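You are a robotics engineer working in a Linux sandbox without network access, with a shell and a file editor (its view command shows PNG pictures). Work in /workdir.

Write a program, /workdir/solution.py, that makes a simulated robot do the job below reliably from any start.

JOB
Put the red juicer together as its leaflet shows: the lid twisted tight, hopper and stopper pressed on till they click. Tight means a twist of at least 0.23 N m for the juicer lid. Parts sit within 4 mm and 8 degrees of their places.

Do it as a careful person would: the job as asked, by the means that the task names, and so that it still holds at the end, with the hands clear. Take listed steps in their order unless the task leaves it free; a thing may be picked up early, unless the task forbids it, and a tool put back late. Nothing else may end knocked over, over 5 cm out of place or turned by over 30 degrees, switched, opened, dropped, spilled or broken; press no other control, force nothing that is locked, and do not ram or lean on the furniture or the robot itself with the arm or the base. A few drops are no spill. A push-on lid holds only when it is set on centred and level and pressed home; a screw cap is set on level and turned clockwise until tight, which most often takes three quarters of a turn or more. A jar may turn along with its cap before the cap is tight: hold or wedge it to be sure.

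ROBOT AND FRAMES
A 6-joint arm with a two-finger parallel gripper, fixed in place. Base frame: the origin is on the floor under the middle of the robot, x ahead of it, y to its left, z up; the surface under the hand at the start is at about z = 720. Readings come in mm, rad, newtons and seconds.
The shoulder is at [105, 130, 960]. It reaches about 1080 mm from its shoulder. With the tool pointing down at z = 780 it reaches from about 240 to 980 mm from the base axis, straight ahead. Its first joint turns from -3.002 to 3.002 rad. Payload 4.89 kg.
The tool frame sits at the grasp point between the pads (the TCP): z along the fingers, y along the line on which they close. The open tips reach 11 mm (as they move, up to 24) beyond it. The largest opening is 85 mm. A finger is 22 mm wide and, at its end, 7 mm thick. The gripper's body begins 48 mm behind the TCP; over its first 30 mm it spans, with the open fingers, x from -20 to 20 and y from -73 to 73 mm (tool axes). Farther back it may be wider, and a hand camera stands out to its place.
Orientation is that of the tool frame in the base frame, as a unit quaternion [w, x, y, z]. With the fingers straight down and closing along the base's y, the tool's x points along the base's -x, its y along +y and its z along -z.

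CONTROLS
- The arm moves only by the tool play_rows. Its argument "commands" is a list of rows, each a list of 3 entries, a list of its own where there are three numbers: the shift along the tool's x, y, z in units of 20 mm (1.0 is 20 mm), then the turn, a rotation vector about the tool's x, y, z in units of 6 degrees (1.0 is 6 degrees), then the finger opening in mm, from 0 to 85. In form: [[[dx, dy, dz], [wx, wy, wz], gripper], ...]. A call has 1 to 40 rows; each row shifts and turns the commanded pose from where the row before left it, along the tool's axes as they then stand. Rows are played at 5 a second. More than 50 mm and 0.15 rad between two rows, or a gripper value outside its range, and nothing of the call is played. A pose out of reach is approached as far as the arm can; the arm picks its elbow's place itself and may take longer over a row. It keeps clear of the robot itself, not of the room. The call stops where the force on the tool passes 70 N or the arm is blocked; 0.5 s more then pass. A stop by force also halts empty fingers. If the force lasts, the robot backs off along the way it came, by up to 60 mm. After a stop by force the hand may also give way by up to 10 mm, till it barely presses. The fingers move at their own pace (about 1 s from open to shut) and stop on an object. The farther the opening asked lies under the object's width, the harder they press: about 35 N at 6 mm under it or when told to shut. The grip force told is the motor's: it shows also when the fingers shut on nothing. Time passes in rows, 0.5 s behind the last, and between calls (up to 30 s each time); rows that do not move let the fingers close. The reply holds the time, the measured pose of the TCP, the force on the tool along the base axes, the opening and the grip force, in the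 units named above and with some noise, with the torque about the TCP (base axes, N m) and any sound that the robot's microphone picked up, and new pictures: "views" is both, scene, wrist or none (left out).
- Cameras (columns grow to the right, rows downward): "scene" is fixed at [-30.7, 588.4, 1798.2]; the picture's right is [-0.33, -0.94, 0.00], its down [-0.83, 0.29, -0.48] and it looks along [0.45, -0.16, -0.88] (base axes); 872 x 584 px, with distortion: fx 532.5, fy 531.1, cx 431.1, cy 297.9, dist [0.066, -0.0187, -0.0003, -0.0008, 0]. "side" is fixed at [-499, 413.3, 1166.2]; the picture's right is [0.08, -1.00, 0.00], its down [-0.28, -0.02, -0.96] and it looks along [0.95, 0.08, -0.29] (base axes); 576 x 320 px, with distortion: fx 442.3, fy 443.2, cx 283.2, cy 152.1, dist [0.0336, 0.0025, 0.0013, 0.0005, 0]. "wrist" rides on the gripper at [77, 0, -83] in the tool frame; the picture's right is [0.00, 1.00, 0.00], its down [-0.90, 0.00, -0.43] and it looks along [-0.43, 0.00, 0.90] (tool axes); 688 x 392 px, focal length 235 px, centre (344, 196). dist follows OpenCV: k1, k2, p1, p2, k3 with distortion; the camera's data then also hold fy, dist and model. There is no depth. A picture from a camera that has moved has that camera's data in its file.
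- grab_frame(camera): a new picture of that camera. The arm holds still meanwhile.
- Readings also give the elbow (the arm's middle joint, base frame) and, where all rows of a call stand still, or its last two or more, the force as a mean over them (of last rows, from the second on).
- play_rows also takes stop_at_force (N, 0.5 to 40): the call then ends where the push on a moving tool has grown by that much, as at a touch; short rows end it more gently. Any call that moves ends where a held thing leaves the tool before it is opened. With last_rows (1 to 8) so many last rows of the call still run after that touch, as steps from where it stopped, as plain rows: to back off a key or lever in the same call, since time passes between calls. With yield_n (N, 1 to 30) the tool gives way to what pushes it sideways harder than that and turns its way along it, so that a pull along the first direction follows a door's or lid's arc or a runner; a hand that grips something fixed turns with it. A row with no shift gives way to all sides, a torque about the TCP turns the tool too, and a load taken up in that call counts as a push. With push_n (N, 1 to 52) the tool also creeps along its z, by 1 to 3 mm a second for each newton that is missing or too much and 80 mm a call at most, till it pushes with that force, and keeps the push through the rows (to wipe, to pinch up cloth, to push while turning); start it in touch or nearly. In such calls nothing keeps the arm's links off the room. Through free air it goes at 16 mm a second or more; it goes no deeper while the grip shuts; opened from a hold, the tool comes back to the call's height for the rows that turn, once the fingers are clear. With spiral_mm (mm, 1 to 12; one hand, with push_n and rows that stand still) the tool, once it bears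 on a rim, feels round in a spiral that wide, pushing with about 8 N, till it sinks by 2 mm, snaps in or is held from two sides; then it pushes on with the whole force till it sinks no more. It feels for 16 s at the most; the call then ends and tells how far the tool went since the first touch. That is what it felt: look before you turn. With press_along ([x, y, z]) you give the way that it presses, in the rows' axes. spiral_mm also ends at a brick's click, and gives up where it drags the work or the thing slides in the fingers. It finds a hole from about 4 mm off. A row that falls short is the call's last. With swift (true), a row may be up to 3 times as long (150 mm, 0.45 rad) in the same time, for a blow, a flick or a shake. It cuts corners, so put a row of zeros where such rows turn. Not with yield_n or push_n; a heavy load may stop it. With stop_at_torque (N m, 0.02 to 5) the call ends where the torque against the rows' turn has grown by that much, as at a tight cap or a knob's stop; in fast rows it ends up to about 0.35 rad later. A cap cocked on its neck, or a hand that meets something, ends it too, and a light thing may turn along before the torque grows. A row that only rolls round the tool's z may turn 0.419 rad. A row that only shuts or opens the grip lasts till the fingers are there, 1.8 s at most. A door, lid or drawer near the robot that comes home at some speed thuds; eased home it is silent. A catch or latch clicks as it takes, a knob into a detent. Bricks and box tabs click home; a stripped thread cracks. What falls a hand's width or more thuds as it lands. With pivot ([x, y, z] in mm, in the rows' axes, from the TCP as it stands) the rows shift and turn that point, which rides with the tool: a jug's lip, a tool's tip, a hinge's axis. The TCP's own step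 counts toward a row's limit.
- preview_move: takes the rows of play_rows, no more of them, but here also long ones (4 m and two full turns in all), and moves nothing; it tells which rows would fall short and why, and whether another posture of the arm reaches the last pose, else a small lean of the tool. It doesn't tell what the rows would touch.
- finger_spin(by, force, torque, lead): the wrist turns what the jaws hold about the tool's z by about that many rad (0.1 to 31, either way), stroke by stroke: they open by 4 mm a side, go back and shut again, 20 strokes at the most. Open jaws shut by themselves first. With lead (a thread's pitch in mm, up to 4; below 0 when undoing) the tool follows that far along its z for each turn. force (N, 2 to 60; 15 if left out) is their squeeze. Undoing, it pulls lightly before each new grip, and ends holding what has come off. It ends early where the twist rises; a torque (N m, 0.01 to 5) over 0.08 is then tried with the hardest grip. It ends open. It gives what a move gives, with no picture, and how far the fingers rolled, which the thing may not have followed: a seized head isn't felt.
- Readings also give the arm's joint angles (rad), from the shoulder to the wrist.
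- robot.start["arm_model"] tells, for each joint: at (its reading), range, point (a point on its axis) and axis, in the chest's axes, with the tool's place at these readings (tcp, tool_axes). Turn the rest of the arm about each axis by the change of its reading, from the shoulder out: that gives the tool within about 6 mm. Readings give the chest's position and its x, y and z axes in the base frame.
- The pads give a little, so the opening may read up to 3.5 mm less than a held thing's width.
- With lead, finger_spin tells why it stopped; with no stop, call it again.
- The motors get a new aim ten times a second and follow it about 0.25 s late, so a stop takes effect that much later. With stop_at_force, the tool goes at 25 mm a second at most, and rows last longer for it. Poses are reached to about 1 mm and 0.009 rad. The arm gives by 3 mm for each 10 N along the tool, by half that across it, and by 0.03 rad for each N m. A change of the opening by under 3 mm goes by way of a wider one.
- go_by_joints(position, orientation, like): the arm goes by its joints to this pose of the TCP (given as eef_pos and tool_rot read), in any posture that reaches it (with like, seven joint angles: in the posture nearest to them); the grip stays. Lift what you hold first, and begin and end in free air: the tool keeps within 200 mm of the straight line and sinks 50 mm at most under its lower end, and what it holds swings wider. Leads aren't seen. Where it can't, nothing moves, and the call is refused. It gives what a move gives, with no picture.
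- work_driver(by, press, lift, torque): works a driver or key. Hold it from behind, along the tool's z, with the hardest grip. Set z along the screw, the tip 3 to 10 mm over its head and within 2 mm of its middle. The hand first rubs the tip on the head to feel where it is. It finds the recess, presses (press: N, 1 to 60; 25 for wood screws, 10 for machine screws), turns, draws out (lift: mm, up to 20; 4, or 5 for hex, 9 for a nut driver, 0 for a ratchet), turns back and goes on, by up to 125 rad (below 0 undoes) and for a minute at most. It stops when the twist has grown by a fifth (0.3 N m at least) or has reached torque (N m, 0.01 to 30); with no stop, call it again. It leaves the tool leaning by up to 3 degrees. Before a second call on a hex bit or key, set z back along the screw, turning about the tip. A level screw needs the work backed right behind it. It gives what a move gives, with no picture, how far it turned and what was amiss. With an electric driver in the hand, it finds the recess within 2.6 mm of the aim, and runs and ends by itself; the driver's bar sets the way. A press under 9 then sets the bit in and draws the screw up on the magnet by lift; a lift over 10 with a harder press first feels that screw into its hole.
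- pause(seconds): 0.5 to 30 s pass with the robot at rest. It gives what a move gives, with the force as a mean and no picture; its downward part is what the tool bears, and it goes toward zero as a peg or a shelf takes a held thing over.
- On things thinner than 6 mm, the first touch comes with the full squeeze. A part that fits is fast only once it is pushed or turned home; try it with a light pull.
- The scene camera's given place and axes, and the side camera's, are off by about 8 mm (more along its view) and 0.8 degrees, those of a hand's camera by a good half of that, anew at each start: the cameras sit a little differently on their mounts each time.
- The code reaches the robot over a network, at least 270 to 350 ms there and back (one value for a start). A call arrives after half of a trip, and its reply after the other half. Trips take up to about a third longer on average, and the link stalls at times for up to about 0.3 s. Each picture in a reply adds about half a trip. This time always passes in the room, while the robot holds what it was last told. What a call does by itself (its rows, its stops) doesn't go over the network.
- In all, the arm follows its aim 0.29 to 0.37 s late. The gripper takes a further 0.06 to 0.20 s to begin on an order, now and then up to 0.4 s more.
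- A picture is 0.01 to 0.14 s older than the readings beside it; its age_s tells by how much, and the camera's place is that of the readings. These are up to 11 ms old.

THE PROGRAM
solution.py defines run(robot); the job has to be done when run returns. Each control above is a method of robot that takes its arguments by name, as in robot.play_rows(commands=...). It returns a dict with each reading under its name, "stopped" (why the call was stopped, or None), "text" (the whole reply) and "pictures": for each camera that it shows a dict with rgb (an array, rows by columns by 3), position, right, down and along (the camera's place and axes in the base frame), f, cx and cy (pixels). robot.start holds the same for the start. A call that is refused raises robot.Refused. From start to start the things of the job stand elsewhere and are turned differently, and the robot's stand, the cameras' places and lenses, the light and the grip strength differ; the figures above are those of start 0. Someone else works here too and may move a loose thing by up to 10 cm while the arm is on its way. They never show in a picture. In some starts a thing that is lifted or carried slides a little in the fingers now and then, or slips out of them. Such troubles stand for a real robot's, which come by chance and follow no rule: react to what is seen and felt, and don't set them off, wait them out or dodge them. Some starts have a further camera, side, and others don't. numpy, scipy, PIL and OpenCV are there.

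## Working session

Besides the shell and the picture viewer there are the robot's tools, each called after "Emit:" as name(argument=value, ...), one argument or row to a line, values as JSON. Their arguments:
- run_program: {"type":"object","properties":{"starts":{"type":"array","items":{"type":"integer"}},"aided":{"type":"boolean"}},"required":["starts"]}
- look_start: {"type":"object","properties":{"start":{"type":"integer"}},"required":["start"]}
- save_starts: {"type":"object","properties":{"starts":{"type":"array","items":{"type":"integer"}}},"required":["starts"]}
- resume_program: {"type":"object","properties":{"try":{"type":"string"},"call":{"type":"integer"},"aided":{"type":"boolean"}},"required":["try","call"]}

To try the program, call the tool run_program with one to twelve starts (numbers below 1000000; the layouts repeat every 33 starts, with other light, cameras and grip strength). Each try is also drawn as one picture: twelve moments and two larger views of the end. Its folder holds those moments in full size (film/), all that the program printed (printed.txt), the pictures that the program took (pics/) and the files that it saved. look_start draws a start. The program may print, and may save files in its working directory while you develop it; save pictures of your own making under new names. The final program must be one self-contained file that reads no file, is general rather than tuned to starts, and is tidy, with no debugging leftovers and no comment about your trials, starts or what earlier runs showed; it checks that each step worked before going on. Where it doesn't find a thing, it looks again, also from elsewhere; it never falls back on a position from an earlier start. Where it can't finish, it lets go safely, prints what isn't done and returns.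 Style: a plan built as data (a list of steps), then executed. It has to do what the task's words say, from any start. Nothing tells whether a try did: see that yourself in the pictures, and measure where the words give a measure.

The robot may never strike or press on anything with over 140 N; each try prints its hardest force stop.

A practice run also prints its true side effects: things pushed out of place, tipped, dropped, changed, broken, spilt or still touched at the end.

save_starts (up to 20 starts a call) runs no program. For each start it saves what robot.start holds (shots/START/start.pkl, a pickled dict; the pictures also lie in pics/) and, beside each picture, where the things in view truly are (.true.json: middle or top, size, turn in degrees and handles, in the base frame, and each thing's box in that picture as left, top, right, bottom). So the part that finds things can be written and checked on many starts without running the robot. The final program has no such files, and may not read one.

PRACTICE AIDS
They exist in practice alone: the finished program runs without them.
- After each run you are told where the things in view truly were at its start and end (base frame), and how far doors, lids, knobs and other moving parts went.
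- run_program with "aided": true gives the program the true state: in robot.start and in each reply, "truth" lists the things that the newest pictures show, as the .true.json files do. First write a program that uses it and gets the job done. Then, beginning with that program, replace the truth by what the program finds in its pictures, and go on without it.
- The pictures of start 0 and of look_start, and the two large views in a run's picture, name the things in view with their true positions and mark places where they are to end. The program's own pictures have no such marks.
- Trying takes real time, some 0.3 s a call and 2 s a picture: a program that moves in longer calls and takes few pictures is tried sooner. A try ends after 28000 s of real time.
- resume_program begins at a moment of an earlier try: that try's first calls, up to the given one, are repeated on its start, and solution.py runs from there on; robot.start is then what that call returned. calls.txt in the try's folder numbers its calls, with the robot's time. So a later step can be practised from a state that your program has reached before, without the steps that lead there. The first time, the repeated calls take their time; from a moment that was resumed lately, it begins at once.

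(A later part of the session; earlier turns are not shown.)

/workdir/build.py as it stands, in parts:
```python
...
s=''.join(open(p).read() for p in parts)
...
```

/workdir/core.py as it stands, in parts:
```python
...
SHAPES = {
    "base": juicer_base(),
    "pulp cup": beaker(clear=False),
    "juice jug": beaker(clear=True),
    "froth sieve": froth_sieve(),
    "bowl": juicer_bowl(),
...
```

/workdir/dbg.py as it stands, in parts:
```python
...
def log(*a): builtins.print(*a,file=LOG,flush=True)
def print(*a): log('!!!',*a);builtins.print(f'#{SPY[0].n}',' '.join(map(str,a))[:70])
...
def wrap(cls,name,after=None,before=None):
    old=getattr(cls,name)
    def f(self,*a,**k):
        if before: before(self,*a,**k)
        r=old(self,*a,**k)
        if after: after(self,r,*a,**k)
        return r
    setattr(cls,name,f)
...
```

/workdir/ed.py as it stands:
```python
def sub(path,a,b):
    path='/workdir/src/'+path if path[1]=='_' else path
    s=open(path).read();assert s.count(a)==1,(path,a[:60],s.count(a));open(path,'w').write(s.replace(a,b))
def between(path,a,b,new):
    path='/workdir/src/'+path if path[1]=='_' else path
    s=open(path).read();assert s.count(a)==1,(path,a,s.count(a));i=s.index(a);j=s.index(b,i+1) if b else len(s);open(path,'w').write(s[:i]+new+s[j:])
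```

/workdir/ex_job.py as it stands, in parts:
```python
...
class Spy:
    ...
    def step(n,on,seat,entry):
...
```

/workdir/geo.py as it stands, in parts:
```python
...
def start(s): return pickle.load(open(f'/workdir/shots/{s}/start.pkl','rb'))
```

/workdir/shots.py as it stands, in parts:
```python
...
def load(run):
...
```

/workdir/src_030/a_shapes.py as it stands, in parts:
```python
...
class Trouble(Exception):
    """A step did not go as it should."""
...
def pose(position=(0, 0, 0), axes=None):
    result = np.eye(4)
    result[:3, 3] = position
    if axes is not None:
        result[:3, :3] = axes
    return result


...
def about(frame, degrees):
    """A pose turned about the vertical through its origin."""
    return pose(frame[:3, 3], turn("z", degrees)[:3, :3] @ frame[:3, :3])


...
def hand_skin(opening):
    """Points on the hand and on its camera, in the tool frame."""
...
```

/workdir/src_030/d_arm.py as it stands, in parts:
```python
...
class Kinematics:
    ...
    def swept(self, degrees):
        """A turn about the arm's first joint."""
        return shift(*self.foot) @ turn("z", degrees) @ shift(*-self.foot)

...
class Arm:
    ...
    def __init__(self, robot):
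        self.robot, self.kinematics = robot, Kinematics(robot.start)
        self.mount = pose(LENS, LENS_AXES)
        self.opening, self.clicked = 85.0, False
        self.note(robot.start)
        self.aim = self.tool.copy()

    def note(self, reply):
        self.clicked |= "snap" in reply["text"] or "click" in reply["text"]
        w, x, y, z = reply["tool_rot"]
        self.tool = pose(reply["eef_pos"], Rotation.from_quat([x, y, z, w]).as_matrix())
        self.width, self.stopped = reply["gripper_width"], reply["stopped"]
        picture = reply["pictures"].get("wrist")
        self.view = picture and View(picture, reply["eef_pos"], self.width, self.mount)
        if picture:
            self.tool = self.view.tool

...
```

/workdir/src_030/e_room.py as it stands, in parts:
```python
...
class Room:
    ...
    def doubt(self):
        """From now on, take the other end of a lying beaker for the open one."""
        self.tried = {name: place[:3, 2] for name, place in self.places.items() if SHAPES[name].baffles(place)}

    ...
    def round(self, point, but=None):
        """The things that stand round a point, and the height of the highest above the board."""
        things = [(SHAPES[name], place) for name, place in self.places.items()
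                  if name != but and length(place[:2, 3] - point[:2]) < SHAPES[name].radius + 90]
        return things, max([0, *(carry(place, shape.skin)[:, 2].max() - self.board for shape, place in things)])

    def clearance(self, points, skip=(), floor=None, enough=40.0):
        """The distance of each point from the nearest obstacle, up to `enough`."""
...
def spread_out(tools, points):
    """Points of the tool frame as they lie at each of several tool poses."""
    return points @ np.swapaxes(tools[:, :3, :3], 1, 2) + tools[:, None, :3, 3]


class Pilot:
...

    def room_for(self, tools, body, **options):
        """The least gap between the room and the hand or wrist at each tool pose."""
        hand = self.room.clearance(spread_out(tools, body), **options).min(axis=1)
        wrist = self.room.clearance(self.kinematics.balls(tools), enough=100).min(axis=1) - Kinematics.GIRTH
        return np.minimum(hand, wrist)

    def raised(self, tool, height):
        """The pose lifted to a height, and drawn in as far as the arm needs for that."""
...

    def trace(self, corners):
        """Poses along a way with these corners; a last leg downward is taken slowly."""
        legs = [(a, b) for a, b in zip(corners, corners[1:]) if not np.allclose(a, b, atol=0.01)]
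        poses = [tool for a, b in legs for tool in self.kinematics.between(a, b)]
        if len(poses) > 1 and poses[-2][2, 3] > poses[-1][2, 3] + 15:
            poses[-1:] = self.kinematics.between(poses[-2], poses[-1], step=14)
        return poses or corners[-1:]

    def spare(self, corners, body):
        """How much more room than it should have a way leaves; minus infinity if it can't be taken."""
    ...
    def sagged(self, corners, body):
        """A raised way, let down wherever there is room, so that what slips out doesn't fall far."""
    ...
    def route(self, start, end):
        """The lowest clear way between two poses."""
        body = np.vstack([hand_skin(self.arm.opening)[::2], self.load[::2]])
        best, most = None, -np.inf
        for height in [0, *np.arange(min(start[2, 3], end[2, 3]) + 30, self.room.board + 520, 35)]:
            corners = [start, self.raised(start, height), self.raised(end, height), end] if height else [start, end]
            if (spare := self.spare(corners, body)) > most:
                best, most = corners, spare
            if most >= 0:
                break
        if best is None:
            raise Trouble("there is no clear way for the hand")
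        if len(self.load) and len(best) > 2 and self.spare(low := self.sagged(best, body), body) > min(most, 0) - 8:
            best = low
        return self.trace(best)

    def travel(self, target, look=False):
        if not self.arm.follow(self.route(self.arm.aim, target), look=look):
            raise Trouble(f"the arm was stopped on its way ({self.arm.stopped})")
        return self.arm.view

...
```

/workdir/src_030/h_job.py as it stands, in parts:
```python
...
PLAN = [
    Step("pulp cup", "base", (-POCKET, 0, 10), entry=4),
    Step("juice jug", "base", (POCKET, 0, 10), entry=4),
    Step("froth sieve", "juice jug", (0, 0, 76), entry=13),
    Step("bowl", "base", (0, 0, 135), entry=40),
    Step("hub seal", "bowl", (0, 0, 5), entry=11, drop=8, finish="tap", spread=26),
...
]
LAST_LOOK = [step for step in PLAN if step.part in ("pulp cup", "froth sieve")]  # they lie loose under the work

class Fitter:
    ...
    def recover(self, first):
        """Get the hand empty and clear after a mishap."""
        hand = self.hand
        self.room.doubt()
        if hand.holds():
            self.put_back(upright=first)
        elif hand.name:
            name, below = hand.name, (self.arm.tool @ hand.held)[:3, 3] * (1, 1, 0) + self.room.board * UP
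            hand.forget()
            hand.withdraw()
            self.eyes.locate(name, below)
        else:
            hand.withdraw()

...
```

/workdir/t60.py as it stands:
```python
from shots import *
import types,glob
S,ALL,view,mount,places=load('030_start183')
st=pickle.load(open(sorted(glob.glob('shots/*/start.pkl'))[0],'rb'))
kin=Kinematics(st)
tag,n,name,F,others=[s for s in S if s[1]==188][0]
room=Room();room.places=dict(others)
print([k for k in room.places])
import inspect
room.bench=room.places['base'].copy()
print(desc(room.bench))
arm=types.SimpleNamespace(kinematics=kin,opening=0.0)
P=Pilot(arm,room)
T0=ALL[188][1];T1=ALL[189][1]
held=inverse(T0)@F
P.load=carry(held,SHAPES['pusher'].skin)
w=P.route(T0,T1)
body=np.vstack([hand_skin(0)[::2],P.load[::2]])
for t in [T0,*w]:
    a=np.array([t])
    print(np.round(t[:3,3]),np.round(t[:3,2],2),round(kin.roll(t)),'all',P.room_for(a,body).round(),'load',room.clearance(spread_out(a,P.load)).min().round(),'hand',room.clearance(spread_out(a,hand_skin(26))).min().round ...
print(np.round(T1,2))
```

```bash
cd /workdir && cat ed.py && sed -n 1,30p src/a_shapes.py && cat > e16.py <<'E'
from ed import sub
f='src/e_room.py'
sub(f,'''    def room_for(self, tools, body, **options):
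        """The least gap between the room and the hand or wrist at each tool pose."""
        hand = self.room.clearance(spread_out(tools, body), **options).min(axis=1)
''','''    def body(self):
        """Points on the hand and on what it carries, in the tool frame."""
        return np.vstack([hand_skin(round(self.arm.width) if len(self.load) else self.arm.opening), self.load])[::2]

    def room_for(self, tools, body):
        """The least gap between the room and the hand or wrist at each tool pose."""
        hand = self.room.clearance(spread_out(tools, body)).min(axis=1)
''')
sub(f,'''    def trace(self, corners):''','''    def climb(self, tool, height, aside):
        """The corners of a way up to a height, which first goes `aside` by so many degrees round the arm's foot."""
        corners = [tool]
        if aside:
            corners.append(self.raised(tool, tool[2, 3] + 30))
            corners.append(self.kinematics.swept(aside) @ corners[-1])
        return [*corners, self.raised(corners[-1], height)]

    def trace(self, corners):''')
sub(f,'''        """The lowest clear way between two poses."""
        body = np.vstack([hand_skin(self.arm.opening)[::2], self.load[::2]])
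        best, most = None, -np.inf
        for height in [0, *np.arange(min(start[2, 3], end[2, 3]) + 30, self.room.board + 520, 35)]:
            corners = [start, self.raised(start, height), self.raised(end, height), end] if height else [start, end]
            if (spare := self.spare(corners, body)) > most:
                best, most = corners, spare
            if most >= 0:
                break
        if best is None:
            raise Trouble("there is no clear way for the hand")
        if len(self.load) and len(best) > 2 and self.spare(low := self.sagged(best, body), body) > min(most, 0) - 8:
            best = low
        return self.trace(best)
''','''        """The lowest clear way between two poses; if all are narrow, one that leads round about."""
        body, best, rising = self.body(), [start, end], start[2, 3] < end[2, 3]
        most = self.spare(best, body)
        for aside, enough in ((0, 0), (-12, -10), (12, -10)):
            for height in np.arange(min(start[2, 3], end[2, 3]) + 30, self.room.board + 520, 35):
                if most >= enough:
                    break
                corners = self.climb(start, height, aside * rising) + self.climb(end, height, aside * ~rising)[::-1]
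                if (spare := self.spare(corners, body)) > most + (4 if aside else 0):
                    best, most = corners, spare
        if np.isinf(most):
            raise Trouble("there is no clear way for the hand")
        if len(self.load) and len(best) == 4 and self.spare(low := self.sagged(best, body), body) > min(most, 0) - 8:
            best = low
        return self.paced(np.array([start, *self.trace(best)]), body)

    def paced(self, tools, body):
        """A way with shorter steps wherever it is narrow, since a fast arm cuts corners."""
        steps = np.clip(2 * ndimage.minimum_filter1d(self.room_for(tools, body), 4), 8, 48)
        return [tool for a, b, step in zip(tools, tools[1:], steps[1:])
                for tool in self.kinematics.between(a, b, step, degrees=step / 5)]
''')
sub(f,'''        body = np.vstack([hand_skin(self.arm.opening)[::2], self.load[::2]])
        for batch''','''        body = self.body()
        for batch''')
sub(f,'''            raise Trouble(f"the arm was stopped on its way ({self.arm.stopped})")
''','''            raise Trouble(f"the arm was stopped on its way ({self.arm.stopped})")
''')
E
grep -n "room_for\|ndimage" src/*.py; grep -n -B2 "def hand_skin" src/a_shapes.py
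```

```text
def sub(path,a,b):
    path='/workdir/src/'+path if path[1]=='_' else path
    s=open(path).read();assert s.count(a)==1,(path,a[:60],s.count(a));open(path,'w').write(s.replace(a,b))
def between(path,a,b,new):
    path='/workdir/src/'+path if path[1]=='_' else path
    s=open(path).read();assert s.count(a)==1,(path,a,s.count(a));i=s.index(a);j=s.index(b,i+1) if b else len(s);open(path,'w').write(s[:i]+new+s[j:])
"""Put the slow juicer together in the order of its leaflet.

Each part is known by its shape. The program finds it by fitting the edges of that shape to
pictures of the hand camera, chooses a grip that suits both where the part lies and where it
goes, measures it again in the fingers, sets it down by touch and looks whether it sits.

Lengths are in mm. A pose is a 4 x 4 matrix in the base frame. A part's own frame has its
origin in the middle of its foot and z upward.
"""
from dataclasses import dataclass, replace
from functools import cache
from itertools import islice

import cv2
import numpy as np
from scipy.ndimage import maximum_filter
from scipy.spatial.transform import Rotation

UP = np.array([0.0, 0.0, 1.0])
BOARD = 8.0  # thickness of the board on which the juicer stands


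class Trouble(Exception):
    """A step did not go as it should."""


# ---------------------------------------------------------------- poses

def pose(position=(0, 0, 0), axes=None):
    result = np.eye(4)
src/a_shapes.py:16:from scipy.ndimage import maximum_filter
src/e_room.py:71:    def room_for(self, tools, body, **options):
src/e_room.py:100:        gaps, margins = self.room_for(tools, body), self.kinematics.margin(tools)
src/e_room.py:114:            sinking[sinking] = ((lower[:, 2, 3] > min(start[2, 3], end[2, 3])) & (self.room_for(lower, body) > 26)
src/e_room.py:175:            clear = batch[self.room_for(tools[batch], body) > 22]
332-
333-
334:def hand_skin(opening):
```

```bash
cd /workdir && cat >> e16.py <<'E'
sub(f,"ndimage.minimum_filter1d(","minimum_filter(")
sub('src/a_shapes.py',"import maximum_filter","import maximum_filter, minimum_filter")
sub(f,'''            raise Trouble(f"the arm was stopped on its way ({self.arm.stopped})")
''','''            raise Trouble(f"the arm was stopped on its way ({self.arm.stopped})")
        if self.arm.popped:
            raise Trouble("a part has popped off")
''')
f='src/d_arm.py'
sub(f,"self.opening, self.clicked = 85.0, False","self.opening, self.clicked, self.popped = 85.0, False, False")
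sub(f,'''        w, x, y, z = reply["tool_rot"]
''','''        self.popped |= "pop" in reply["text"]
        w, x, y, z = reply["tool_rot"]
''')
f='src/h_job.py'
sub(f,'''        self.room.doubt()
''','''        self.room.doubt()
        if self.arm.popped:
            self.arm.popped = self.arm.clicked = False
            self.left[:0] = [step for step in AFTER_POP if step not in self.left]
''')
sub(f,'''LAST_LOOK = [''','''AFTER_POP = [step for step in PLAN if step.part in ("hopper", "pusher", "stopper")]  # they rely on a snap fit
LAST_LOOK = [''')
E
PYTHONPATH=. python3 e16.py && python3 build.py dbg.py && sed -i 's/opening=0.0)/opening=0.0,width=24.9)/' t60.py && time python3 t60.py
```

```text
['base', 'packing ring', 'stopper', 'pulp cup', 'juice jug', 'froth sieve', 'bowl', 'hub seal', 'wiper frame', 'strainer', 'auger', 'lid', 'hopper']
606.8,437.1,728.1 y-45.0 t0.0
[700. 507. 852.] [-0.5   0.5  -0.71] 54 all [23.] load 29.0 hand 13.0 wrist 46.0
[700. 507. 867.] [-0.5   0.5  -0.71] 54 all [20.] load 29.0 hand 14.0 wrist 50.0
[700. 507. 882.] [-0.5   0.5  -0.71] 54 all [19.] load 29.0 hand 12.0 wrist 50.0
[709. 493. 882.] [-0.49  0.51 -0.71] 54 all [25.] load 28.0 hand 16.0 wrist 50.0
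[718. 479. 882.] [-0.48  0.52 -0.71] 54 all [30.] load 30.0 hand 24.0 wrist 50.0
[728. 464. 882.] [-0.47  0.53 -0.71] 54 all [33.] load 33.0 hand 31.0 wrist 50.0
[737. 450. 882.] [-0.45  0.54 -0.71] 54 all [40.] load 39.0 hand 36.0 wrist 50.0
[755. 421. 882.] [-0.43  0.56 -0.71] 54 all [40.] load 40.0 hand 37.0 wrist 50.0
[773. 392. 882.] [-0.41  0.58 -0.71] 54 all [38.] load 38.0 hand 40.0 wrist 50.0
[792. 363. 882.] [-0.38  0.59 -0.71] 54 all [31.] load 31.0 hand 37.0 wrist 50.0
[784. 360. 917.] [-0.38  0.59 -0.71] 54 all [25.] load 25.0 hand 40.0 wrist 50.0
[776. 356. 952.] [-0.38  0.59 -0.71] 54 all [32.] load 32.0 hand 40.0 wrist 50.0
[768. 352. 987.] [-0.38  0.59 -0.71] 54 all [40.] load 40.0 hand 40.0 wrist 50.0
[ 760.  349. 1022.] [-0.38  0.59 -0.71] 54 all [40.] load 40.0 hand 40.0 wrist 50.0
[ 752.  345. 1057.] [-0.38  0.59 -0.71] 54 all [40.] load 40.0 hand 40.0 wrist 50.0
[ 744.  341. 1092.] [-0.38  0.59 -0.71] 54 all [40.] load 40.0 hand 40.0 wrist 50.0
[ 736.  338. 1127.] [-0.38  0.59 -0.71] 54 all [40.] load 40.0 hand 40.0 wrist 50.0
[ 728.  334. 1162.] [-0.38  0.59 -0.71] 54 all [40.] load 40.0 hand 40.0 wrist 50.0
[ 699.  358. 1162.] [-0.41  0.57 -0.71] 53 all [40.] load 40.0 hand 40.0 wrist 50.0
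[ 670.  382. 1162.] [-0.44  0.55 -0.71] 52 all [40.] load 40.0 hand 40.0 wrist 50.0
[ 641.  407. 1162.] [-0.47  0.53 -0.71] 51 all [39.] load 39.0 hand 40.0 wrist 50.0
[ 612.  431. 1162.] [-0.5  0.5 -0.7] 50 all [40.] load 40.0 hand 40.0 wrist 50.0
[ 612.  431. 1138.] [-0.5  0.5 -0.7] 50 all [34.] load 34.0 hand 40.0 wrist 50.0
[ 612.  431. 1126.] [-0.5  0.5 -0.7] 50 all [22.] load 22.0 hand 40.0 wrist 50.0
[ 612.  431. 1114.] [-0.5  0.5 -0.7] 50 all [14.] load 14.0 hand 40.0 wrist 50.0
[[-5.0000e-01  7.1000e-01 -5.0000e-01  6.1180e+02]
 [ 5.0000e-01  7.1000e-01  5.0000e-01  4.3080e+02]
 [ 7.1000e-01  0.0000e+00 -7.0000e-01  1.1143e+03]
 [ 0.0000e+00  0.0000e+00  0.0000e+00  1.0000e+00]]
real	0m1.576s
user	0m1.620s
sys	0m0.143s
```

```bash
cd /workdir && cat > e17.py <<'E'
from ed import sub
sub('src/e_room.py',"self.arm.opening), self.load])[::2]","self.arm.opening), self.load[::2]])")
E
PYTHONPATH=. python3 e17.py && cat >> dbg.py <<'E'
def _rt(s,r,a,b):
    g=s.room_for(np.array([a,*r]),s.body())
    if len(g)>4 and g[1:-1].min()<min(g[0],g[-1],14)-1: log('  route tight',np.round(g).astype(int).tolist())
wrap(Pilot,'route',_rt)
def _cl(s,t,h,aside):
    if aside and getattr(s,'_n',None)!=SPY[0].n: s._n=SPY[0].n;log('  route: tries roundabout')
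wrap(Pilot,'climb',None,_cl)
E
python3 build.py dbg.py && time python3 t60.py | head -40; python3 -c "
from core import *
print(len(hand_skin(85)),{k:len(s.skin) for k,s in SHAPES.items()})"
```

```text
['base', 'packing ring', 'stopper', 'pulp cup', 'juice jug', 'froth sieve', 'bowl', 'hub seal', 'wiper frame', 'strainer', 'auger', 'lid', 'hopper']
606.8,437.1,728.1 y-45.0 t0.0
[700. 507. 852.] [-0.5   0.5  -0.71] 54 all [23.] load 29.0 hand 13.0 wrist 46.0
[700. 507. 867.] [-0.5   0.5  -0.71] 54 all [20.] load 29.0 hand 14.0 wrist 50.0
[700. 507. 882.] [-0.5   0.5  -0.71] 54 all [19.] load 29.0 hand 12.0 wrist 50.0
[709. 493. 882.] [-0.49  0.51 -0.71] 54 all [25.] load 28.0 hand 16.0 wrist 50.0
[718. 479. 882.] [-0.48  0.52 -0.71] 54 all [30.] load 30.0 hand 24.0 wrist 50.0
[728. 464. 882.] [-0.47  0.53 -0.71] 54 all [33.] load 33.0 hand 31.0 wrist 50.0
[737. 450. 882.] [-0.45  0.54 -0.71] 54 all [40.] load 39.0 hand 36.0 wrist 50.0
[755. 421. 882.] [-0.43  0.56 -0.71] 54 all [40.] load 40.0 hand 37.0 wrist 50.0
[773. 392. 882.] [-0.41  0.58 -0.71] 54 all [38.] load 38.0 hand 40.0 wrist 50.0
[792. 363. 882.] [-0.38  0.59 -0.71] 54 all [31.] load 31.0 hand 37.0 wrist 50.0
[784. 360. 917.] [-0.38  0.59 -0.71] 54 all [25.] load 25.0 hand 40.0 wrist 50.0
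[776. 356. 952.] [-0.38  0.59 -0.71] 54 all [32.] load 32.0 hand 40.0 wrist 50.0
[768. 352. 987.] [-0.38  0.59 -0.71] 54 all [40.] load 40.0 hand 40.0 wrist 50.0
[ 760.  349. 1022.] [-0.38  0.59 -0.71] 54 all [40.] load 40.0 hand 40.0 wrist 50.0
[ 752.  345. 1057.] [-0.38  0.59 -0.71] 54 all [40.] load 40.0 hand 40.0 wrist 50.0
[ 744.  341. 1092.] [-0.38  0.59 -0.71] 54 all [40.] load 40.0 hand 40.0 wrist 50.0
[ 736.  338. 1127.] [-0.38  0.59 -0.71] 54 all [40.] load 40.0 hand 40.0 wrist 50.0
[ 728.  334. 1162.] [-0.38  0.59 -0.71] 54 all [40.] load 40.0 hand 40.0 wrist 50.0
[ 699.  358. 1162.] [-0.41  0.57 -0.71] 53 all [40.] load 40.0 hand 40.0 wrist 50.0
[ 670.  382. 1162.] [-0.44  0.55 -0.71] 52 all [40.] load 40.0 hand 40.0 wrist 50.0
[ 641.  407. 1162.] [-0.47  0.53 -0.71] 51 all [39.] load 39.0 hand 40.0 wrist 50.0
[ 612.  431. 1162.] [-0.5  0.5 -0.7] 50 all [40.] load 40.0 hand 40.0 wrist 50.0
[ 612.  431. 1138.] [-0.5  0.5 -0.7] 50 all [34.] load 34.0 hand 40.0 wrist 50.0
[ 612.  431. 1126.] [-0.5  0.5 -0.7] 50 all [22.] load 22.0 hand 40.0 wrist 50.0
[ 612.  431. 1114.] [-0.5  0.5 -0.7] 50 all [14.] load 14.0 hand 40.0 wrist 50.0
[[-5.0000e-01  7.1000e-01 -5.0000e-01  6.1180e+02]
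 [ 5.0000e-01  7.1000e-01  5.0000e-01  4.3080e+02]
 [ 7.1000e-01  0.0000e+00 -7.0000e-01  1.1143e+03]
 [ 0.0000e+00  0.0000e+00  0.0000e+00  1.0000e+00]]
1140 {'base': 2726, 'pulp cup': 720, 'juice jug': 720, 'froth sieve': 252, 'bowl': 1304, 'hub seal': 144, 'wiper frame': 408, 'strainer': 688, 'auger': 408, 'lid': 984, 'hopper': 456, 'pusher': 480, 'packing ring': 192, 'stopper': 192}
real	0m1.375s
user	0m1.390s
sys	0m0.171s
```

Emit:
run_program(
  starts=[216,185,186,187,188,189,190,191,192,193,194,195],
)

```text
start 216: the program ran to its end; ended at 866 s after 232 calls; force stops 0; side effects: none; picture: runs/031_start216/film.png
truly, at the start (base frame, mm): juice jug middle [672.0, 153.0, 772.0], turned -93.0 degrees; pulp cup middle [818.0, 42.0, 772.0], turned -140.0 degrees; froth sieve middle [481.0, 167.0, 731.0], turned 43.0 degrees; juicer bowl middle [435.0, 701.0, 762.0], turned -45.0 degrees; hub seal middle [771.0, 286.0, 733.0], turned -175.0 degrees; wiper frame middle [204.0, 712.0, 754.0], turned 41.0 degrees; strainer cone middle [901.0, 352.0, 763.0], turned 130.0 degrees; juicer auger middle [430.0, 239.0, 754.0], turned 162.0 degrees; food pusher middle [695.0, 514.0, 772.0], turned -121.0 degrees; juicer lid middle [284.0, 477.0, 770.0], turned -53.0 degrees; feed hopper middle [991.0, 228.0, 750.0], turned 95.0 degrees; drip stopper middle [402.0, 318.0, 731.0], turned -165.0 degrees; juicer base middle [607.0, 437.0, 815.0], turned -45.0 degrees; oak board middle [575.0, 419.0, 724.0], turned -45.0 degrees
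truly, at the end (base frame, mm): juice jug middle [687.0, 355.0, 782.0], turned 135.0 degrees; pulp cup middle [526.0, 518.0, 782.0], turned 135.0 degrees; froth sieve middle [688.0, 355.0, 825.0], turned -45.0 degrees; juicer bowl middle [608.0, 436.0, 897.0], turned -45.0 degrees; hub seal middle [607.0, 439.0, 873.0], turned -165.0 degrees; wiper frame middle [607.0, 437.0, 894.0], turned 42.0 degrees; strainer cone middle [607.0, 438.0, 905.0], turned 134.0 degrees; juicer auger middle [607.0, 437.0, 912.0], turned -173.0 degrees; food pusher middle [607.0, 438.0, 1003.0], turned -122.0 degrees; juicer lid middle [607.0, 438.0, 961.0], turned -143.0 degrees; feed hopper middle [607.0, 438.0, 1012.0], turned 95.0 degrees; drip stopper middle [674.0, 370.0, 886.0], turned -89.0 degrees
#232 The juicer is put together.

start 185: the program ran to its end; ended at 870 s after 244 calls; force stops 0; side effects: none; picture: runs/031_start185/film.png
truly, at the start (base frame, mm): juice jug middle [878.0, 250.0, 772.0], turned 138.0 degrees; pulp cup middle [885.0, 511.0, 770.0], turned -85.0 degrees; froth sieve middle [750.0, 241.0, 739.0], turned -46.0 degrees; juicer bowl middle [506.0, 771.0, 762.0], turned -45.0 degrees; hub seal middle [616.0, 254.0, 725.0], turned -160.0 degrees; wiper frame middle [298.0, 721.0, 754.0], turned 55.0 degrees; strainer cone middle [938.0, 115.0, 765.0], turned -124.0 degrees; juicer auger middle [436.0, 467.0, 762.0], turned -135.0 degrees; food pusher middle [329.0, 476.0, 741.0], turned -36.0 degrees; juicer lid middle [416.0, 635.0, 770.0], turned -45.0 degrees; feed hopper middle [948.0, 387.0, 750.0], turned 32.0 degrees; drip stopper middle [728.0, 593.0, 739.0], turned 174.0 degrees
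truly, at the end (base frame, mm): juice jug middle [758.0, 426.0, 782.0], turned 135.0 degrees; pulp cup middle [594.0, 589.0, 782.0], turned 135.0 degrees; froth sieve middle [758.0, 427.0, 825.0], turned -45.0 degrees; juicer bowl middle [679.0, 506.0, 897.0], turned -44.0 degrees; hub seal middle [677.0, 506.0, 873.0], turned -159.0 degrees; wiper frame middle [678.0, 506.0, 894.0], turned 56.0 degrees; strainer cone middle [677.0, 506.0, 905.0], turned -123.0 degrees; juicer auger middle [677.0, 508.0, 912.0], turned -155.0 degrees; food pusher middle [677.0, 507.0, 1003.0], turned 102.0 degrees; juicer lid middle [678.0, 507.0, 962.0], turned -132.0 degrees; feed hopper middle [678.0, 507.0, 1012.0], turned 33.0 degrees; drip stopper middle [746.0, 440.0, 886.0], turned -65.0 degrees
#19 aside stopper
#244 The juicer is put together.

start 186: the program ran to its end; ended at 822 s after 228 calls; force stops 0; side effects: none; picture: runs/031_start186/film.png
truly, at the start (base frame, mm): juice jug middle [498.0, 108.0, 764.0], turned 164.0 degrees; pulp cup middle [691.0, 74.0, 772.0], turned 73.0 degrees; froth sieve middle [391.0, 217.0, 731.0], turned -49.0 degrees; juicer bowl middle [329.0, 736.0, 762.0], turned -45.0 degrees; hub seal middle [622.0, 520.0, 733.0], turned 26.0 degrees; wiper frame middle [81.0, 787.0, 752.0], turned -174.0 degrees; strainer cone middle [722.0, 464.0, 763.0], turned 129.0 degrees; juicer auger middle [270.0, 400.0, 760.0], turned -121.0 degrees; food pusher middle [578.0, 217.0, 772.0], turned -134.0 degrees; juicer lid middle [212.0, 530.0, 770.0], turned 144.0 degrees; feed hopper middle [873.0, 184.0, 750.0], turned 80.0 degrees; drip stopper middle [324.0, 615.0, 739.0], turned -137.0 degrees; packing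 ring middle [476.0, 306.0, 733.0], turned 135.0 degrees; juicer base middle [501.0, 472.0, 815.0], turned -45.0 degrees; oak board middle [469.0, 455.0, 724.0], turned -45.0 degrees
truly, at the end (base frame, mm): juice jug middle [583.0, 391.0, 782.0], turned 135.0 degrees; pulp cup middle [420.0, 554.0, 782.0], turned -44.0 degrees; froth sieve middle [583.0, 390.0, 825.0], turned -45.0 degrees; juicer bowl middle [502.0, 471.0, 897.0], turned -44.0 degrees; hub seal middle [501.0, 473.0, 873.0], turned 40.0 degrees; wiper frame middle [501.0, 473.0, 894.0], turned -178.0 degrees; strainer cone middle [502.0, 472.0, 905.0], turned 131.0 degrees; juicer auger middle [501.0, 472.0, 912.0], turned -159.0 degrees; food pusher middle [502.0, 473.0, 1003.0], turned -119.0 degrees; juicer lid middle [501.0, 472.0, 961.0], turned 55.0 degrees; feed hopper middle [501.0, 472.0, 1012.0], turned 95.0 degrees; drip stopper middle [569.0, 405.0, 886.0], turned -61.0 degrees
#228 The juicer is put together.

start 187: the program ran to its end; ended at 904 s after 244 calls; force stops 0; side effects: none; picture: runs/031_start187/film.png
truly, at the start (base frame, mm): juice jug middle [569.0, 173.0, 772.0], turned 154.0 degrees; pulp cup middle [759.0, 445.0, 769.0], turned 31.0 degrees; froth sieve middle [376.0, 236.0, 731.0], turned 179.0 degrees; juicer bowl middle [258.0, 807.0, 762.0], turned -45.0 degrees; hub seal middle [556.0, 656.0, 725.0], turned 52.0 degrees; wiper frame middle [20.0, 759.0, 754.0], turned 86.0 degrees; strainer cone middle [643.0, 545.0, 763.0], turned -32.0 degrees; juicer auger middle [163.0, 549.0, 762.0], turned 134.0 degrees; food pusher middle [94.0, 623.0, 772.0], turned -155.0 degrees; juicer lid middle [175.0, 694.0, 770.0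], turned 134.0 degrees; feed hopper middle [835.0, 253.0, 748.0], turned 11.0 degrees; drip stopper middle [334.0, 373.0, 739.0], turned 56.0 degrees; juicer base middle [430.0, 543.0, 815.0], turned -45.0 degrees; oak board middle [398.0, 525.0, 724.0], turned -45.0 degrees
truly, at the end (base frame, mm): juice jug middle [511.0, 461.0, 782.0], turned -45.0 degrees; pulp cup middle [349.0, 624.0, 782.0], turned -45.0 degrees; froth sieve middle [512.0, 461.0, 825.0], turned 135.0 degrees; juicer bowl middle [431.0, 542.0, 897.0], turned -44.0 degrees; hub seal middle [430.0, 543.0, 873.0], turned 56.0 degrees; wiper frame middle [431.0, 543.0, 894.0], turned 86.0 degrees; strainer cone middle [430.0, 544.0, 905.0], turned -32.0 degrees; juicer auger middle [430.0, 543.0, 912.0], turned 136.0 degrees; food pusher middle [430.0, 544.0, 1003.0], turned -140.0 degrees; juicer lid middle [430.0, 544.0, 961.0], turned 46.0 degrees; feed hopper middle [430.0, 544.0, 1012.0], turned 24.0 degrees; drip stopper middle [498.0, 477.0, 886.0], turned 131.0 degrees
#40 the arm was stopped on its way (stopped in row 9: the held thing left 
#84 the arm was stopped on its way (stopped in row 8: the held thing left 
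#244 The juicer is put together.

start 188: the program ran to its end; ended at 890 s after 234 calls; force stops 0; side effects: none; picture: runs/031_start188/film.png
truly, at the start (base frame, mm): juice jug middle [411.0, 387.0, 770.0], turned -180.0 degrees; pulp cup middle [660.0, 211.0, 772.0], turned -119.0 degrees; froth sieve middle [733.0, 313.0, 739.0], turned 171.0 degrees; juicer bowl middle [364.0, 842.0, 762.0], turned -45.0 degrees; hub seal middle [268.0, 499.0, 725.0], turned 117.0 degrees; wiper frame middle [104.0, 779.0, 754.0], turned 73.0 degrees; strainer cone middle [781.0, 457.0, 765.0], turned -53.0 degrees; juicer auger middle [335.0, 454.0, 758.0], turned 161.0 degrees; food pusher middle [722.0, 671.0, 741.0], turned 138.0 degrees; juicer lid middle [202.0, 628.0, 770.0], turned -114.0 degrees; feed hopper middle [890.0, 233.0, 747.0], turned 25.0 degrees; drip stopper middle [653.0, 338.0, 739.0], turned 135.0 degrees
truly, at the end (base frame, mm): juice jug middle [617.0, 496.0, 782.0], turned 135.0 degrees; pulp cup middle [454.0, 659.0, 782.0], turned 136.0 degrees; froth sieve middle [618.0, 497.0, 825.0], turned 135.0 degrees; juicer bowl middle [537.0, 576.0, 897.0], turned -44.0 degrees; hub seal middle [536.0, 578.0, 873.0], turned 117.0 degrees; wiper frame middle [537.0, 577.0, 894.0], turned 73.0 degrees; strainer cone middle [535.0, 578.0, 905.0], turned -53.0 degrees; juicer auger middle [536.0, 578.0, 912.0], turned 138.0 degrees; food pusher middle [536.0, 577.0, 1003.0], turned 139.0 degrees; juicer lid middle [536.0, 578.0, 962.0], turned 159.0 degrees; feed hopper middle [536.0, 578.0, 1012.0], turned 40.0 degrees; drip stopper middle [605.0, 511.0, 886.0], turned -149.0 degrees
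truly, parts that move: brown box back bottom flap turns from 90 (shut) to 0 (open) degrees: 0 at the start, 0 to 0 on the way, 0 at the end
#19 aside pusher
#234 The juicer is put together.

start 189: the program ran to its end; ended at 1234 s after 283 calls; force stops 0; side effects: juicer pusher on the floor; picture: runs/031_start189/film.png
truly, at the start (base frame, mm): juice jug middle [710.0, 255.0, 772.0], turned -46.0 degrees; pulp cup middle [635.0, 136.0, 772.0], turned 59.0 degrees; froth sieve middle [600.0, 221.0, 739.0], turned -141.0 degrees; juicer bowl middle [364.0, 771.0, 762.0], turned -45.0 degrees; hub seal middle [665.0, 527.0, 733.0], turned -161.0 degrees; wiper frame middle [92.0, 797.0, 752.0], turned -120.0 degrees; strainer cone middle [870.0, 311.0, 765.0], turned -23.0 degrees; juicer auger middle [352.0, 318.0, 754.0], turned -31.0 degrees; food pusher middle [492.0, 195.0, 764.0], turned -126.0 degrees; juicer lid middle [223.0, 580.0, 770.0], turned -52.0 degrees; feed hopper middle [831.0, 127.0, 750.0], turned 116.0 degrees; drip stopper middle [292.0, 480.0, 739.0], turned 100.0 degrees; packing ring middle [511.0, 342.0, 733.0], turned 135.0 degrees
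truly, at the end (base frame, mm): juice jug middle [617.0, 427.0, 782.0], turned -45.0 degrees; pulp cup middle [454.0, 589.0, 782.0], turned -45.0 degrees; froth sieve middle [617.0, 427.0, 825.0], turned 135.0 degrees; juicer bowl middle [538.0, 506.0, 897.0], turned -46.0 degrees; wiper frame middle [537.0, 506.0, 894.0], turned -119.0 degrees; strainer cone middle [537.0, 507.0, 905.0], turned -24.0 degrees; juicer auger middle [536.0, 508.0, 912.0], turned -50.0 degrees; food pusher middle [-171.0, -215.0, 22.0], turned -152.0 degrees; juicer lid middle [536.0, 507.0, 961.0], turned -143.0 degrees; feed hopper middle [536.0, 507.0, 1012.0], turned 145.0 degrees; drip stopper middle [292.0, 480.0, 739.0], turned 100.0 degrees
#129 the auger has slipped out
#198 the pusher has slipped out
#223 aside pusher
#223 there is no clear way for the hand
#226 aside pusher
#232 the fingers missed the pusher
#235 aside pusher
#241 the fingers missed the pusher
#244 aside pusher
#244 the pusher can't be gripped where it lies
#248 aside pusher
#254 the fingers missed the pusher
#281 aside pusher
#281 there is no clear way for the hand
#282 Giving up: there is no clear way for the hand.
#283 Not done: pusher, stopper

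start 190: the program ran to its end; ended at 996 s after 270 calls; force stops 0; side effects: none; picture: runs/031_start190/film.png
truly, at the start (base frame, mm): juice jug middle [598.0, 656.0, 770.0], turned 54.0 degrees; pulp cup middle [634.0, 241.0, 772.0], turned -77.0 degrees; froth sieve middle [468.0, 330.0, 739.0], turned -62.0 degrees; juicer bowl middle [293.0, 842.0, 762.0], turned -45.0 degrees; hub seal middle [398.0, 491.0, 733.0], turned 52.0 degrees; wiper frame middle [9.0, 845.0, 753.0], turned -166.0 degrees; strainer cone middle [764.0, 458.0, 765.0], turned 96.0 degrees; juicer auger middle [288.0, 511.0, 762.0], turned -7.0 degrees; food pusher middle [220.0, 473.0, 742.0], turned -77.0 degrees; juicer lid middle [136.0, 601.0, 769.0], turned -77.0 degrees; feed hopper middle [856.0, 262.0, 747.0], turned 8.0 degrees; drip stopper middle [388.0, 378.0, 739.0], turned -176.0 degrees; packing ring middle [441.0, 412.0, 733.0], turned 135.0 degrees
truly, at the end (base frame, mm): juice jug middle [547.0, 498.0, 782.0], turned 134.0 degrees; pulp cup middle [384.0, 660.0, 782.0], turned 135.0 degrees; froth sieve middle [547.0, 498.0, 825.0], turned -46.0 degrees; juicer bowl middle [467.0, 577.0, 897.0], turned -44.0 degrees; hub seal middle [465.0, 578.0, 873.0], turned 63.0 degrees; wiper frame middle [466.0, 577.0, 894.0], turned -163.0 degrees; strainer cone middle [466.0, 579.0, 905.0], turned 96.0 degrees; juicer auger middle [465.0, 578.0, 912.0], turned -36.0 degrees; food pusher middle [466.0, 578.0, 1003.0], turned 11.0 degrees; juicer lid middle [465.0, 578.0, 962.0], turned -165.0 degrees; feed hopper middle [465.0, 578.0, 1012.0], turned 23.0 degrees; drip stopper middle [534.0, 511.0, 886.0], turned -86.0 degrees
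#81 aside hub seal
#86 the hub seal sits badly in the fingers
#96 aside hub seal
#239 the stopper sits badly in the fingers
#270 The juicer is put together.

start 191: the program ran to its end; ended at 842 s after 233 calls; force stops 0; side effects: none; picture: runs/031_start191/film.png
truly, at the start (base frame, mm): juice jug middle [664.0, 132.0, 772.0], turned 36.0 degrees; pulp cup middle [755.0, 71.0, 772.0], turned 90.0 degrees; froth sieve middle [391.0, 270.0, 736.0], turned 179.0 degrees; juicer bowl middle [329.0, 736.0, 762.0], turned -45.0 degrees; hub seal middle [444.0, 166.0, 725.0], turned -106.0 degrees; wiper frame middle [101.0, 804.0, 753.0], turned 57.0 degrees; strainer cone middle [798.0, 337.0, 765.0], turned -177.0 degrees; juicer auger middle [246.0, 361.0, 754.0], turned -150.0 degrees; food pusher middle [312.0, 469.0, 772.0], turned 138.0 degrees; juicer lid middle [192.0, 550.0, 770.0], turned -20.0 degrees; feed hopper middle [905.0, 169.0, 747.0], turned -165.0 degrees; drip stopper middle [588.0, 144.0, 739.0], turned 100.0 degrees
truly, at the end (base frame, mm): juice jug middle [583.0, 391.0, 782.0], turned -45.0 degrees; pulp cup middle [418.0, 554.0, 782.0], turned -45.0 degrees; froth sieve middle [583.0, 390.0, 825.0], turned 135.0 degrees; juicer bowl middle [502.0, 471.0, 897.0], turned -44.0 degrees; hub seal middle [501.0, 472.0, 873.0], turned -111.0 degrees; wiper frame middle [501.0, 471.0, 894.0], turned 66.0 degrees; strainer cone middle [500.0, 473.0, 905.0], turned -175.0 degrees; juicer auger middle [500.0, 472.0, 912.0], turned -156.0 degrees; food pusher middle [502.0, 472.0, 1003.0], turned -153.0 degrees; juicer lid middle [501.0, 472.0, 962.0], turned -107.0 degrees; feed hopper middle [501.0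, 472.0, 1012.0], turned -151.0 degrees; drip stopper middle [569.0, 405.0, 886.0], turned -154.0 degrees
truly, parts that move: brown box back bottom flap turns from 90 (shut) to 0 (open) degrees: 0 at the start, 0 to 0 on the way, 0 at the end; brown box right bottom flap turns from 90 (shut) to 0 (open) degrees: -0 at the start, -0 to -0 on the way, -0 at the end; brown box left bottom flap turns from 90 (shut) to 0 (open) degrees: 0 at the start, 0 to 0 on the way, 0 at the end
#82 the arm was stopped on its way (stopped in row 23: the held thing left
#169 the arm was stopped on its way (stopped in row 12: the held thing left
#233 The juicer is put together.

start 192: the program ran to its end; ended at 841 s after 222 calls; force stops 0; side effects: none; picture: runs/031_start192/film.png
truly, at the start (base frame, mm): juice jug middle [767.0, 238.0, 772.0], turned -33.0 degrees; pulp cup middle [750.0, 574.0, 770.0], turned -159.0 degrees; froth sieve middle [622.0, 288.0, 739.0], turned -60.0 degrees; juicer bowl middle [364.0, 842.0, 762.0], turned -45.0 degrees; hub seal middle [316.0, 606.0, 733.0], turned 61.0 degrees; wiper frame middle [131.0, 900.0, 753.0], turned -150.0 degrees; strainer cone middle [697.0, 371.0, 765.0], turned 140.0 degrees; juicer auger middle [674.0, 658.0, 758.0], turned -11.0 degrees; food pusher middle [271.0, 479.0, 764.0], turned -177.0 degrees; juicer lid middle [192.0, 641.0, 770.0], turned 37.0 degrees; feed hopper middle [911.0, 301.0, 750.0], turned -28.0 degrees; drip stopper middle [509.0, 294.0, 731.0], turned -24.0 degrees; packing ring middle [511.0, 412.0, 733.0], turned 135.0 degrees
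truly, at the end (base frame, mm): juice jug middle [618.0, 497.0, 782.0], turned -45.0 degrees; pulp cup middle [454.0, 659.0, 782.0], turned 135.0 degrees; froth sieve middle [618.0, 498.0, 825.0], turned -44.0 degrees; juicer bowl middle [537.0, 577.0, 897.0], turned -44.0 degrees; hub seal middle [536.0, 578.0, 873.0], turned 61.0 degrees; wiper frame middle [536.0, 577.0, 894.0], turned -153.0 degrees; strainer cone middle [537.0, 579.0, 905.0], turned 141.0 degrees; juicer auger middle [536.0, 578.0, 912.0], turned -34.0 degrees; food pusher middle [535.0, 577.0, 1003.0], turned -177.0 degrees; juicer lid middle [536.0, 578.0, 962.0], turned -50.0 degrees; feed hopper middle [536.0, 578.0, 1012.0], turned -28.0 degrees; drip stopper middle [605.0, 511.0, 886.0], turned 67.0 degrees
#61 the bowl is no longer where it was
#222 The juicer is put together.

start 193: the program ran to its end; ended at 772 s after 219 calls; force stops 0; side effects: none; picture: runs/031_start193/film.png
truly, at the start (base frame, mm): juice jug middle [763.0, 265.0, 772.0], turned 23.0 degrees; pulp cup middle [980.0, 232.0, 772.0], turned -36.0 degrees; froth sieve middle [639.0, 257.0, 739.0], turned -45.0 degrees; juicer bowl middle [435.0, 771.0, 762.0], turned -45.0 degrees; hub seal middle [307.0, 510.0, 730.0], turned 44.0 degrees; wiper frame middle [204.0, 740.0, 754.0], turned -165.0 degrees; strainer cone middle [898.0, 434.0, 763.0], turned 109.0 degrees; juicer auger middle [454.0, 299.0, 754.0], turned -3.0 degrees; food pusher middle [514.0, 387.0, 772.0], turned -137.0 degrees; juicer lid middle [345.0, 635.0, 770.0], turned -45.0 degrees; feed hopper middle [723.0, 129.0, 750.0], turned -141.0 degrees; drip stopper middle [561.0, 195.0, 731.0], turned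 64.0 degrees
truly, at the end (base frame, mm): juice jug middle [689.0, 426.0, 782.0], turned -45.0 degrees; pulp cup middle [525.0, 590.0, 782.0], turned -45.0 degrees; froth sieve middle [690.0, 428.0, 825.0], turned -45.0 degrees; juicer bowl middle [608.0, 506.0, 897.0], turned -45.0 degrees; hub seal middle [607.0, 507.0, 873.0], turned 45.0 degrees; wiper frame middle [608.0, 507.0, 894.0], turned -163.0 degrees; strainer cone middle [607.0, 508.0, 905.0], turned 111.0 degrees; juicer auger middle [607.0, 508.0, 912.0], turned 6.0 degrees; food pusher middle [607.0, 507.0, 1003.0], turned -108.0 degrees; juicer lid middle [607.0, 507.0, 962.0], turned -133.0 degrees; feed hopper middle [607.0, 507.0, 1012.0], turned -111.0 degrees; drip stopper middle [675.0, 440.0, 886.0], turned 155.0 degrees
#219 The juicer is put together.

start 194: the program ran to its end; ended at 804 s after 223 calls; force stops 0; side effects: none; picture: runs/031_start194/film.png
truly, at the start (base frame, mm): juice jug middle [718.0, 121.0, 772.0], turned -33.0 degrees; pulp cup middle [942.0, 211.0, 770.0], turned -51.0 degrees; froth sieve middle [499.0, 138.0, 731.0], turned 61.0 degrees; juicer bowl middle [364.0, 771.0, 762.0], turned -45.0 degrees; hub seal middle [416.0, 298.0, 725.0], turned 99.0 degrees; wiper frame middle [146.0, 751.0, 754.0], turned -93.0 degrees; strainer cone middle [716.0, 325.0, 765.0], turned 136.0 degrees; juicer auger middle [273.0, 452.0, 758.0], turned -107.0 degrees; food pusher middle [326.0, 304.0, 764.0], turned 134.0 degrees; juicer lid middle [265.0, 623.0, 770.0], turned -54.0 degrees; feed hopper middle [802.0, 483.0, 742.0], turned -118.0 degrees; drip stopper middle [605.0, 269.0, 739.0], turned -172.0 degrees
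truly, at the end (base frame, mm): juice jug middle [617.0, 426.0, 782.0], turned -45.0 degrees; pulp cup middle [455.0, 590.0, 782.0], turned -45.0 degrees; froth sieve middle [618.0, 426.0, 825.0], turned -45.0 degrees; juicer bowl middle [537.0, 507.0, 897.0], turned -46.0 degrees; hub seal middle [536.0, 508.0, 873.0], turned 104.0 degrees; wiper frame middle [535.0, 510.0, 894.0], turned -89.0 degrees; strainer cone middle [537.0, 509.0, 905.0], turned 136.0 degrees; juicer auger middle [536.0, 508.0, 912.0], turned -163.0 degrees; food pusher middle [535.0, 509.0, 1003.0], turned 135.0 degrees; juicer lid middle [536.0, 508.0, 961.0], turned -144.0 degrees; feed hopper middle [536.0, 508.0, 1012.0], turned -116.0 degrees; drip stopper middle [602.0, 439.0, 886.0], turned -83.0 degrees
#223 The juicer is put together.

start 195: the program ran to its end; ended at 861 s after 242 calls; force stops 0; side effects: none; picture: runs/031_start195/film.png
truly, at the start (base frame, mm): juice jug middle [788.0, 262.0, 772.0], turned 162.0 degrees; pulp cup middle [718.0, 177.0, 772.0], turned 9.0 degrees; froth sieve middle [845.0, 470.0, 737.0], turned -116.0 degrees; juicer bowl middle [435.0, 771.0, 762.0], turned -45.0 degrees; hub seal middle [425.0, 303.0, 725.0], turned -33.0 degrees; wiper frame middle [175.0, 747.0, 754.0], turned -38.0 degrees; strainer cone middle [945.0, 384.0, 763.0], turned -47.0 degrees; juicer auger middle [537.0, 397.0, 762.0], turned -60.0 degrees; food pusher middle [291.0, 433.0, 764.0], turned -75.0 degrees; juicer lid middle [345.0, 635.0, 770.0], turned -45.0 degrees; feed hopper middle [962.0, 187.0, 750.0], turned 168.0 degrees; drip stopper middle [658.0, 631.0, 739.0], turned -76.0 degrees; packing ring middle [582.0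, 342.0, 733.0], turned 135.0 degrees
truly, at the end (base frame, mm): juice jug middle [688.0, 425.0, 782.0], turned 135.0 degrees; pulp cup middle [525.0, 589.0, 782.0], turned -44.0 degrees; froth sieve middle [687.0, 426.0, 825.0], turned 135.0 degrees; juicer bowl middle [607.0, 506.0, 897.0], turned -45.0 degrees; hub seal middle [606.0, 507.0, 873.0], turned -34.0 degrees; wiper frame middle [605.0, 508.0, 894.0], turned -37.0 degrees; strainer cone middle [607.0, 507.0, 905.0], turned -45.0 degrees; juicer auger middle [606.0, 508.0, 912.0], turned -52.0 degrees; food pusher middle [606.0, 508.0, 1003.0], turned -59.0 degrees; juicer lid middle [606.0, 508.0, 961.0], turned -135.0 degrees; feed hopper middle [606.0, 508.0, 1012.0], turned -177.0 degrees; drip stopper middle [674.0, 440.0, 886.0], turned 2.0 degrees
#17 aside stopper
#23 the arm was stopped on its way (stopped in row 18: the held thing left
#32 aside stopper
#242 The juicer is put together.
```

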